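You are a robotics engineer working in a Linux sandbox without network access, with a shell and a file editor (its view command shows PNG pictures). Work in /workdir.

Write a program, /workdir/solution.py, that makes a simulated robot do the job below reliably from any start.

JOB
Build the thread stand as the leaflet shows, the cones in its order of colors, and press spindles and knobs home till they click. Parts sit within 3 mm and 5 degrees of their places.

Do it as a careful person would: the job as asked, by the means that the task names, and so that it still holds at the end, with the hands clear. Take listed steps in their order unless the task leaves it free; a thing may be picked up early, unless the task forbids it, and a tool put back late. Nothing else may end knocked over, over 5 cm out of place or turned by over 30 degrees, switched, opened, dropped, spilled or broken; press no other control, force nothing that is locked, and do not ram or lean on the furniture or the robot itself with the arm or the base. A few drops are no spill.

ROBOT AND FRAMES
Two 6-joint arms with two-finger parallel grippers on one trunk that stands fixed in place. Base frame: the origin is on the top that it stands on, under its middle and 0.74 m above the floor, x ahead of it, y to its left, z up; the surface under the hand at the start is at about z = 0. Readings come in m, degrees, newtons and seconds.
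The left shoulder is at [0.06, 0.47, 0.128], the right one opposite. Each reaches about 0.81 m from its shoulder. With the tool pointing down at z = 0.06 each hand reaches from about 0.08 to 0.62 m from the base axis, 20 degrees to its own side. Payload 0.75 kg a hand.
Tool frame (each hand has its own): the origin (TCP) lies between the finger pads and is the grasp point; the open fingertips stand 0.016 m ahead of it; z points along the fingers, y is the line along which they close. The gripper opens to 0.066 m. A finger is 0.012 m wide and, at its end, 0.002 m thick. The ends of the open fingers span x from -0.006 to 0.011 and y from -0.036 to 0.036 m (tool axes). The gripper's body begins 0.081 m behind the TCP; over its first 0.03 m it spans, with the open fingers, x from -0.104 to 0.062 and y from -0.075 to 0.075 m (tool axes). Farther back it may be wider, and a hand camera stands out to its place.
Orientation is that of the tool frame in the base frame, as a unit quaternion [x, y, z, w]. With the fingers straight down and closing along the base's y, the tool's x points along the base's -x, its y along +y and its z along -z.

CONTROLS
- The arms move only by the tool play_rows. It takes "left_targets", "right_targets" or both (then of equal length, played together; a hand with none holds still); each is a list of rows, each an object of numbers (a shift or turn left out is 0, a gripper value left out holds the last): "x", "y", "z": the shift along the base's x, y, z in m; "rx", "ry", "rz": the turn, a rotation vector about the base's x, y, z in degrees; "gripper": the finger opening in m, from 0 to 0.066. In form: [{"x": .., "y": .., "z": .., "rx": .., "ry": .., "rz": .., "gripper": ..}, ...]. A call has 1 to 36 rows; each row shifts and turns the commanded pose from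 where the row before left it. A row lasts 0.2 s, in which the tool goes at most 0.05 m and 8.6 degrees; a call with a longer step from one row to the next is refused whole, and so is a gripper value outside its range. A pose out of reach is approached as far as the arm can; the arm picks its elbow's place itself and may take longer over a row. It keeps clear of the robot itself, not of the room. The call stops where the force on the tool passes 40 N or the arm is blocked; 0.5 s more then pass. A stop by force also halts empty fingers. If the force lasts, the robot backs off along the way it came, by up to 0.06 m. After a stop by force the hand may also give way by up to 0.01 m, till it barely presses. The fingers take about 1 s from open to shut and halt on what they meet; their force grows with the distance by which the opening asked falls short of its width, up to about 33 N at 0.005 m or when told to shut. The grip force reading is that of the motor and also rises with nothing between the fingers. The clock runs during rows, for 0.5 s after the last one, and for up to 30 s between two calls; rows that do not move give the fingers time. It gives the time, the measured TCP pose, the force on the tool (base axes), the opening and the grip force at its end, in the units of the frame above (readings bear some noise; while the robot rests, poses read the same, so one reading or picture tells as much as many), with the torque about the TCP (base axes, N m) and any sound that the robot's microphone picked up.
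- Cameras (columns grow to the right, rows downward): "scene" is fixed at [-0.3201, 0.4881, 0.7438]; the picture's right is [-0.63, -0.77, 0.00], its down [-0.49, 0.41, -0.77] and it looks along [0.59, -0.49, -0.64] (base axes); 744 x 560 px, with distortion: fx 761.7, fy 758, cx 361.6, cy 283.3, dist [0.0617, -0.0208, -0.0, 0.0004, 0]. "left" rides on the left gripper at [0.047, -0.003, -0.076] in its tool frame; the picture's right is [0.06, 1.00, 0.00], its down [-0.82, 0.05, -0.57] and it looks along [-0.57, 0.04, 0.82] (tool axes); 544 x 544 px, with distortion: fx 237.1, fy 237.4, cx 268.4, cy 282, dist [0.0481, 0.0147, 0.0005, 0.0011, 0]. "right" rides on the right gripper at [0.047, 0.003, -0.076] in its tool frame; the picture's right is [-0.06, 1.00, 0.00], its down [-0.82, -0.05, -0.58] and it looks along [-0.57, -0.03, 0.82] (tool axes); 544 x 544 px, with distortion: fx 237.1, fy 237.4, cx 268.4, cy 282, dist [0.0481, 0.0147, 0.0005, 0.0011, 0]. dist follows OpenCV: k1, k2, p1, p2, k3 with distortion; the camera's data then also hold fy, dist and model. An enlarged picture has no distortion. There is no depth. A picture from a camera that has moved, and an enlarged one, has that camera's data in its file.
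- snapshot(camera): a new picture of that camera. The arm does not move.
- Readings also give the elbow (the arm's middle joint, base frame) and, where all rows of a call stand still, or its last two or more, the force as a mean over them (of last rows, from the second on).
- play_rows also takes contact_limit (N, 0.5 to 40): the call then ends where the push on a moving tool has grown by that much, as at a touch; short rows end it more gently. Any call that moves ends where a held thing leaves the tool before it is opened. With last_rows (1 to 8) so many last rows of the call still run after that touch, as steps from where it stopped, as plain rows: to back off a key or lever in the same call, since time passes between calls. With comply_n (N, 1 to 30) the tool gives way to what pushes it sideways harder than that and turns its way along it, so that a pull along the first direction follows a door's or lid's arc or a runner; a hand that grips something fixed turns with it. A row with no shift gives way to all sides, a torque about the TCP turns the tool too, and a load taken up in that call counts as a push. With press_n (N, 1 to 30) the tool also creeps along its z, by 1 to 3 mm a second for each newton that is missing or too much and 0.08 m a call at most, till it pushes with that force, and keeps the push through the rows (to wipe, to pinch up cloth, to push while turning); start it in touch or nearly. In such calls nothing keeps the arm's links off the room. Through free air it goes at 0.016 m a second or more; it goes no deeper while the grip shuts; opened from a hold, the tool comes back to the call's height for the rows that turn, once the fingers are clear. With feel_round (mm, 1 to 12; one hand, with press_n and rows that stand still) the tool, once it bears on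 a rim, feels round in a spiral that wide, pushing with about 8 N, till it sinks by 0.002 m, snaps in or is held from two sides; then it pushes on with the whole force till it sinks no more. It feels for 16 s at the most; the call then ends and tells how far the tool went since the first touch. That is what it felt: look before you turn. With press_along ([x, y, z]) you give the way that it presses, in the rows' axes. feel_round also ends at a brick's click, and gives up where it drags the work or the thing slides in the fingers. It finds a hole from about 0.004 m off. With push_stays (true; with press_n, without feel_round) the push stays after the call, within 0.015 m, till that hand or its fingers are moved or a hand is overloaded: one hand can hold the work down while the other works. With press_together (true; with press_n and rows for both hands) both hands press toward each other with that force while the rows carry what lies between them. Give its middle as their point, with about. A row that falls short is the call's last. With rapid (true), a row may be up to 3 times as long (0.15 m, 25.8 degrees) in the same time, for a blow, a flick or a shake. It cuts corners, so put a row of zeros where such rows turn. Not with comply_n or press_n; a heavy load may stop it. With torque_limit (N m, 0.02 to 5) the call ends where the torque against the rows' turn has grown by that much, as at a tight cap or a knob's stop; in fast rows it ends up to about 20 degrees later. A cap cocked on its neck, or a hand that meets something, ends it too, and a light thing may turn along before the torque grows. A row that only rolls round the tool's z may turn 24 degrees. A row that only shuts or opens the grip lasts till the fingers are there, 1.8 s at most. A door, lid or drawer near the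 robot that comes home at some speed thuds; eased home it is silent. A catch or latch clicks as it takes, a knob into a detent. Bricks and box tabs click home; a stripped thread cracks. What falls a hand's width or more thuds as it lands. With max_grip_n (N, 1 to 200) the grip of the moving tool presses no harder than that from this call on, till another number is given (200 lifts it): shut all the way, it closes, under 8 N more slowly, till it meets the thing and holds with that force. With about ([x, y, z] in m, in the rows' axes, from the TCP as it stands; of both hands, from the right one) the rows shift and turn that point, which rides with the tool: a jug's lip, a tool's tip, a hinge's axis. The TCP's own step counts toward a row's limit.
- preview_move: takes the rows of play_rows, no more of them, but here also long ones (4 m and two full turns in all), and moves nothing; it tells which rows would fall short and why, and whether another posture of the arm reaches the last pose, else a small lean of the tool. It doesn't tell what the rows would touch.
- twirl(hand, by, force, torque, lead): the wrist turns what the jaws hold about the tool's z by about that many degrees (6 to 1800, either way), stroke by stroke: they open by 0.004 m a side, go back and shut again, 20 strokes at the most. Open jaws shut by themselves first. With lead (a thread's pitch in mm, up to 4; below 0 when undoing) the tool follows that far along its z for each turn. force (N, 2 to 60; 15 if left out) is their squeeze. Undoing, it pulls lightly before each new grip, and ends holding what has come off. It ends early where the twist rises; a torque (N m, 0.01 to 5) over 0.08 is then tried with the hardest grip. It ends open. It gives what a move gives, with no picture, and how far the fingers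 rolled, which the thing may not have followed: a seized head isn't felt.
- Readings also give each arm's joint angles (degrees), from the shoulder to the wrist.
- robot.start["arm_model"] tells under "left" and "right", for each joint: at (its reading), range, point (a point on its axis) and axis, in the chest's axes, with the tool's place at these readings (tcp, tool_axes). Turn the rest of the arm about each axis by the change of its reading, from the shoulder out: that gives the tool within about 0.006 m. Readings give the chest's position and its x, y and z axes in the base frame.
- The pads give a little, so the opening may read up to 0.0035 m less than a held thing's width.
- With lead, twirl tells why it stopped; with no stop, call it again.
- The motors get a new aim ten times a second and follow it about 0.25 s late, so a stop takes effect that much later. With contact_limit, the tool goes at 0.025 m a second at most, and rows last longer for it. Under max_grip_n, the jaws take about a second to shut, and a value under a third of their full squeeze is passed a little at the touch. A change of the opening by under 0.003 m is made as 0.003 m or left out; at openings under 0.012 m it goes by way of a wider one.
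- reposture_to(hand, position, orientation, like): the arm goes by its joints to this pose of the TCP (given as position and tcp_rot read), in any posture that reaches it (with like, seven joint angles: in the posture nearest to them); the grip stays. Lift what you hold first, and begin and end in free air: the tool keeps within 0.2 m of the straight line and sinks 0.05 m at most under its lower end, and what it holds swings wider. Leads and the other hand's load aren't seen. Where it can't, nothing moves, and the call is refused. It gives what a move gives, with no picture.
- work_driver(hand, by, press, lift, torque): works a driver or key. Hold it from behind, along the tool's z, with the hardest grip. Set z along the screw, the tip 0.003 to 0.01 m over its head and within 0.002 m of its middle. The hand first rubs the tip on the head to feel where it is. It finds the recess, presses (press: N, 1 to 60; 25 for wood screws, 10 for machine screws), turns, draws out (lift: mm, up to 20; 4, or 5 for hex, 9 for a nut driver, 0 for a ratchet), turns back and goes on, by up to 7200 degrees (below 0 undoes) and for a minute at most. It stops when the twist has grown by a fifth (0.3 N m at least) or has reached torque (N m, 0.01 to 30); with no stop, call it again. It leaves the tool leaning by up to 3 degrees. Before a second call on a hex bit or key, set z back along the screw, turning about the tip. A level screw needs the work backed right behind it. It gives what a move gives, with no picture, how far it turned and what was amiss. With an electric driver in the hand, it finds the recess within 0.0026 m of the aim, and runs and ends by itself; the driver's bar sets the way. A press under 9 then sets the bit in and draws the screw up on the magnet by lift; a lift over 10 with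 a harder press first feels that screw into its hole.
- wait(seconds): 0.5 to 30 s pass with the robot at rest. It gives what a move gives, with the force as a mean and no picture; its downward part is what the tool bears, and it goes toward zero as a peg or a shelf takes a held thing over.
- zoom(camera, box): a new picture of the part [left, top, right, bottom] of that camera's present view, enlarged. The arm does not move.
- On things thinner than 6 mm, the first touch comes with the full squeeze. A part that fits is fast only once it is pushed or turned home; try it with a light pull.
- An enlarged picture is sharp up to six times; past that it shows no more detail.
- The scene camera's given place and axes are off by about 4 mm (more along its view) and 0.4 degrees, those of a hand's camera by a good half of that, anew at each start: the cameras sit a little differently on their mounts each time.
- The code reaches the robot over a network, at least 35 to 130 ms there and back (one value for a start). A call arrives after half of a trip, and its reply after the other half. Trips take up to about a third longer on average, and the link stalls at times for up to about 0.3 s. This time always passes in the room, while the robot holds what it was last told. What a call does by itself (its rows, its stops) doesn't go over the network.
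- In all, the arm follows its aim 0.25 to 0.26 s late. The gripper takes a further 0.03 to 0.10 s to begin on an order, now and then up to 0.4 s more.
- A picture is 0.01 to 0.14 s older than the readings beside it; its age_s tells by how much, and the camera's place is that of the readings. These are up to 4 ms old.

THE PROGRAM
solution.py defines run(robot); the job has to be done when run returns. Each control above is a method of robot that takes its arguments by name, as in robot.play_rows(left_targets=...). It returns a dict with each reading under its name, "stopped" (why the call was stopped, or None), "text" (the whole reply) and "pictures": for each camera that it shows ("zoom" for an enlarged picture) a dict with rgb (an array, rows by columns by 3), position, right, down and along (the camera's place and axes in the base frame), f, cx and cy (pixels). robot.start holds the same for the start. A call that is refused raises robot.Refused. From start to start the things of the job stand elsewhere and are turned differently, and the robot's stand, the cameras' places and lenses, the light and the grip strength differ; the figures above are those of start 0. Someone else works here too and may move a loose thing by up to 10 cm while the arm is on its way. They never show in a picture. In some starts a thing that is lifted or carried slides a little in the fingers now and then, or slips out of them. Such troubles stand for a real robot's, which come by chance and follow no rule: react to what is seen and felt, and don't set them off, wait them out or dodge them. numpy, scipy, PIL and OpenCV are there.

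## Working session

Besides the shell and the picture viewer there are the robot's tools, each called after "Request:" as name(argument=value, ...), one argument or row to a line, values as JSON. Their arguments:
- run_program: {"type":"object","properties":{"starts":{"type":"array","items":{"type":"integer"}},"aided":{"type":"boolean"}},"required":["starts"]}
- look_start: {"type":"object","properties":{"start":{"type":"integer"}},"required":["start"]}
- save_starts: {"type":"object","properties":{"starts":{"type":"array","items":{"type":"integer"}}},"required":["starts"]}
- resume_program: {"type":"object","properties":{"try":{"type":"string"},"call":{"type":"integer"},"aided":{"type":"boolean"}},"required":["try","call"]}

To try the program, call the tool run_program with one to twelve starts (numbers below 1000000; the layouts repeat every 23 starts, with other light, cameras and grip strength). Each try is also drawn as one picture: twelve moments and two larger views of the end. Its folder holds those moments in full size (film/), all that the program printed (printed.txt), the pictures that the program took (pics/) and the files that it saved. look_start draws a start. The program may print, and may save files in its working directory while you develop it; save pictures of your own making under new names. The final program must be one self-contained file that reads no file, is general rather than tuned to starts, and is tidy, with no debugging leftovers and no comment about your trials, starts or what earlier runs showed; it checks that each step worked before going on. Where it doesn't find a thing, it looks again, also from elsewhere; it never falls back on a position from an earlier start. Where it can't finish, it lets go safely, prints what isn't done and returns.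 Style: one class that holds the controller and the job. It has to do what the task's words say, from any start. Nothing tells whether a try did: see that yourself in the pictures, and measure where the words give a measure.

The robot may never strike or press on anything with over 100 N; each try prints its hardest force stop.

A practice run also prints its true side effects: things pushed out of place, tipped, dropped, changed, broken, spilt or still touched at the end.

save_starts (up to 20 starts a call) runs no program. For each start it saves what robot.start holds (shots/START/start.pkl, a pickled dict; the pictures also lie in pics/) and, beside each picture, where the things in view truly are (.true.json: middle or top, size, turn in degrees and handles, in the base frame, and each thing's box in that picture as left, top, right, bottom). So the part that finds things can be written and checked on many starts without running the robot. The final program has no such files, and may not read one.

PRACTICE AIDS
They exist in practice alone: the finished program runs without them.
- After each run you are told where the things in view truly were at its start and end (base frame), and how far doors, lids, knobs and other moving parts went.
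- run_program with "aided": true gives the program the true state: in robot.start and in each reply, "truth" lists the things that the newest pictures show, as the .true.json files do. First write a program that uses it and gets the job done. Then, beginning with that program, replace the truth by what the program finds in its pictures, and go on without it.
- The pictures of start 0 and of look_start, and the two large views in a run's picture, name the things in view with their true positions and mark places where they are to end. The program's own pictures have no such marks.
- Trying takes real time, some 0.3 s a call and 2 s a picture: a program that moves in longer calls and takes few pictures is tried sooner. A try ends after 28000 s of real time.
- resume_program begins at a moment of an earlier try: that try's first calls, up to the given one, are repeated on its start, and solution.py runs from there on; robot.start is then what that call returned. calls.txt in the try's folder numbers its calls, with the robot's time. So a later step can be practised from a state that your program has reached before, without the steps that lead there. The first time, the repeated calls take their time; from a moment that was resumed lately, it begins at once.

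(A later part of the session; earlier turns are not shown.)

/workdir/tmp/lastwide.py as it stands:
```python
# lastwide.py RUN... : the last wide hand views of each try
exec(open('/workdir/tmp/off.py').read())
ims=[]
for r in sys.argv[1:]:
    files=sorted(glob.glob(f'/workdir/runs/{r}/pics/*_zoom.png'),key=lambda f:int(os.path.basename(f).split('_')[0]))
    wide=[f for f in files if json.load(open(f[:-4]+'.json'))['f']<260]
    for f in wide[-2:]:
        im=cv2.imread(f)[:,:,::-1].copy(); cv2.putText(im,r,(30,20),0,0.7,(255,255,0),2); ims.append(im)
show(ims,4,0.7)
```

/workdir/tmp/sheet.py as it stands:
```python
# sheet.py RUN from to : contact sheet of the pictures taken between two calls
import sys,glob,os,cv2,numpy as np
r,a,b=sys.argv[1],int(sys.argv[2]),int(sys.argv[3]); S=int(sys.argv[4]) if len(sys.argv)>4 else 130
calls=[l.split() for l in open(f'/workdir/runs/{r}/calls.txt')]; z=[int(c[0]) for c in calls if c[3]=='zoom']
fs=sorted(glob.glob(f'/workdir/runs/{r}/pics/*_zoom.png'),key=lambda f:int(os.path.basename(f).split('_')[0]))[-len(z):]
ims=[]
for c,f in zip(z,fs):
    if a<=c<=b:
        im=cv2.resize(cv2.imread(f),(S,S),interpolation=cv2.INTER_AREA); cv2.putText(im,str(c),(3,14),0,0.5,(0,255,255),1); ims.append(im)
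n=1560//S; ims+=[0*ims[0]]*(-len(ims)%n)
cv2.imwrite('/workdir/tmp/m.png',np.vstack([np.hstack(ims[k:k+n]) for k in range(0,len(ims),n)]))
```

View /workdir/tmp/chk078.png

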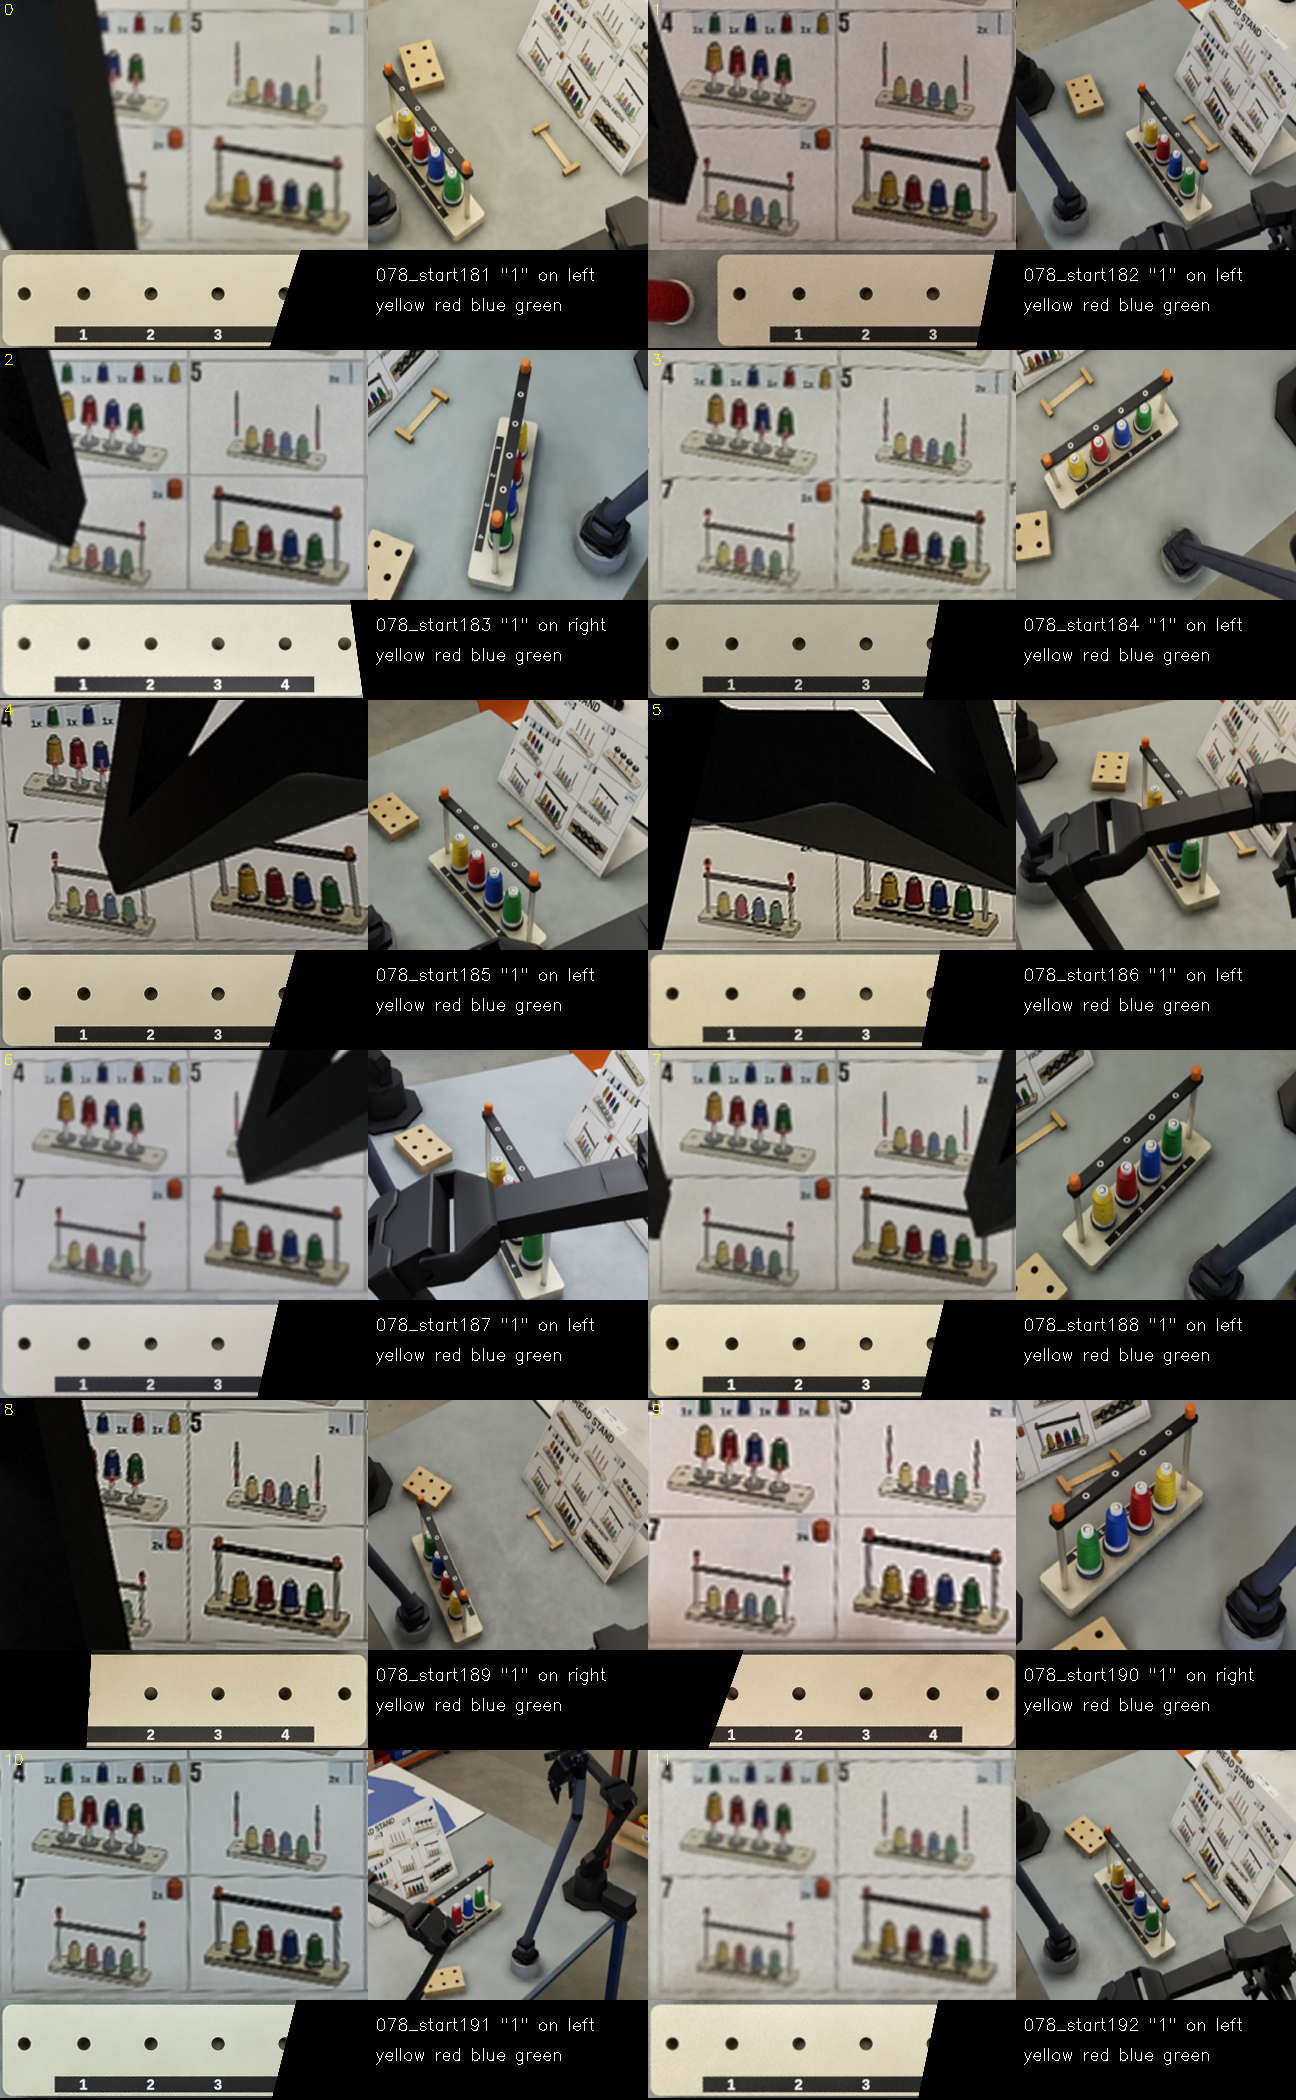

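```bash
cd /workdir && python3 tmp/lastwide.py 078_start186 078_start187 078_start191 078_start189 && cp tmp/m.png tmp/lw078.png && python3 tmp/sheet.py 078_start191 255 680 120 && cp tmp/m.png tmp/sh191.png; python3 -c "
import cv2
for f in ('lw078','sh191'): print(cv2.imread('/workdir/tmp/'+f+'.png').shape)"
```

```text
(762, 1524, 3)
(1200, 1560, 3)
```

View /workdir/tmp/lw078.png

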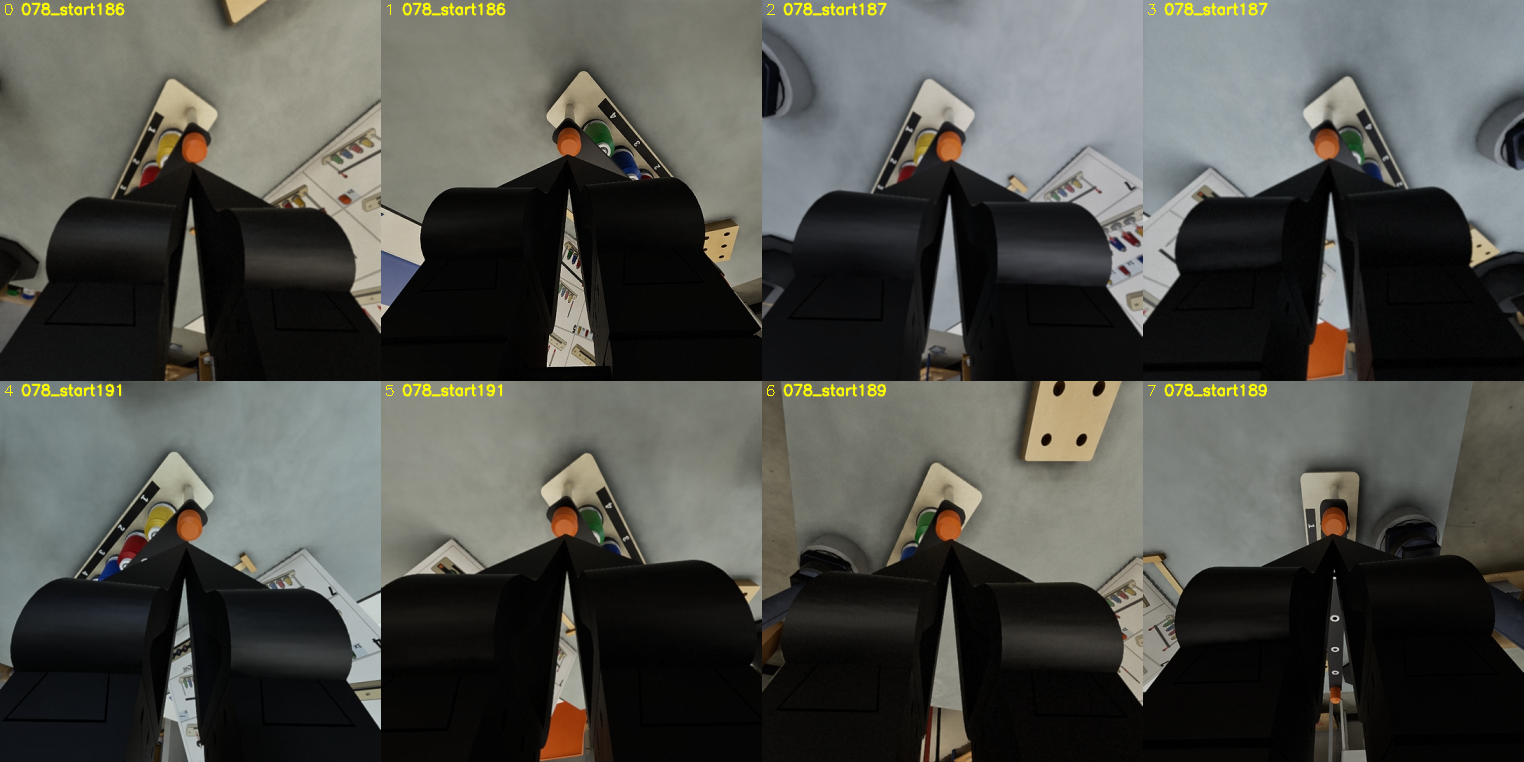

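View /workdir/tmp/sh191.png

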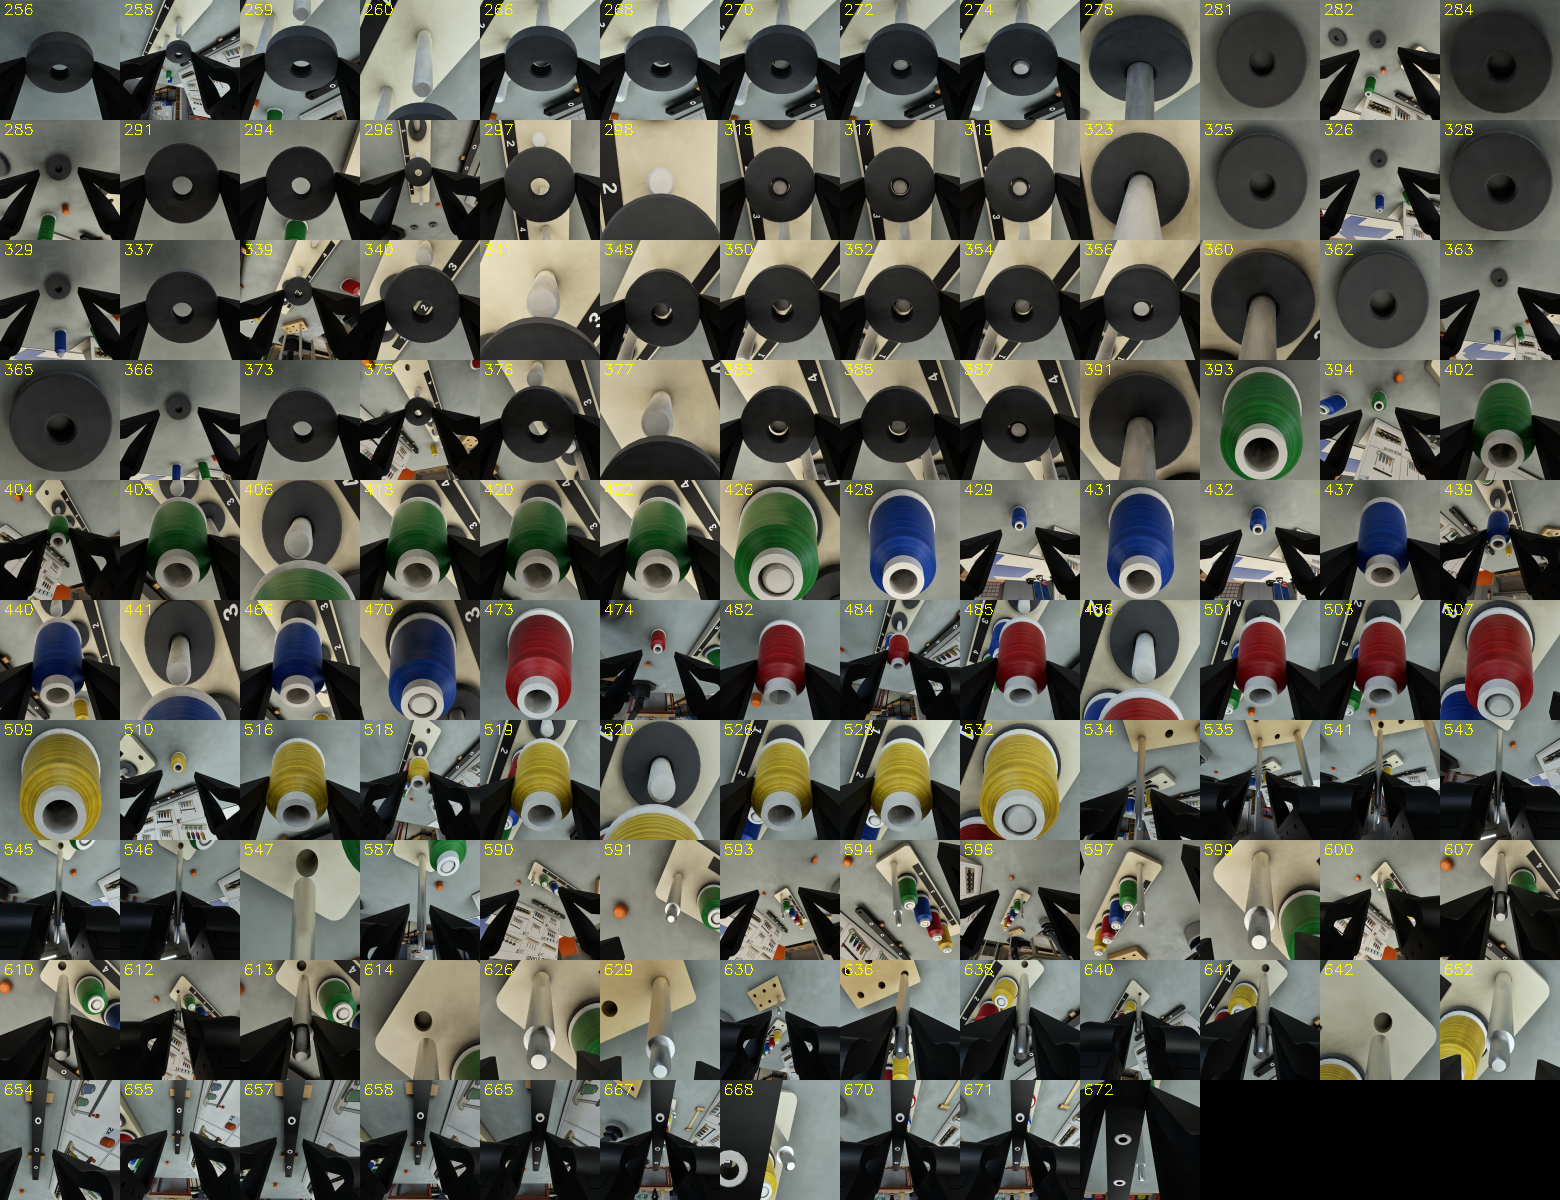

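```bash
cd /workdir && cmp solution.py runs/078_start192/solution.py && echo same; python3 - <<'E'
import ast,re,collections
src=open('/workdir/solution.py').read(); t=ast.parse(src)
words=collections.Counter(re.findall(r'[A-Za-z_]\w*',src))
defs=[n.name for n in ast.walk(t) if isinstance(n,(ast.FunctionDef,ast.ClassDef))]+[x.id for n in t.body if isinstance(n,ast.Assign) for tg in n.targets for x in ast.walk(tg) if isinstance(x,ast.Name)]
print('unused',[d for d in defs if words[d]<2]); print('classes',[n.name for n in t.body if isinstance(n,ast.ClassDef)])
E
grep -n "print(" solution.py | cut -c1-140; grep -n -i -E "#.*(trial|start [0-9]|earlier|tried|debug|todo)" solution.py; tail -5 solution.py; grep -h "Trying\|left the fingers\|Not done" runs/078_start*/printed.txt | sort | uniq -c | cut -c1-120
```

```text
same
unused ['__init__']
classes ['ThreadStand']
1942:                print(f"The {name} has left the fingers.")
1963:                print(f"Trying again: {trouble}.")
1988:                    print(f"While withdrawing: {trouble}.")
1998:        print("Not done: " + "; ".join(undone) + "." if undone else "The thread stand is built.")
        print("Not done: " + "; ".join(undone) + "." if undone else "The thread stand is built.")


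def run(robot):
    ThreadStand(robot).run()
      1 Trying again: the green cone is not seen where it was.
      1 Trying again: the knob 2 is not seen where it was.
      1 Trying again: the pad 1 is not seen where it was.
      1 Trying again: the pad 3 is not seen where it was.
      1 Trying again: the post 1 did not go in.
      1 Trying again: the post 1 is not seen at its seat.
      1 Trying again: the red cone is not seen where it was.
      1 Trying again: the right hand did not get there (stopped in row 12 (right hand): the held thing left the tool; th
```

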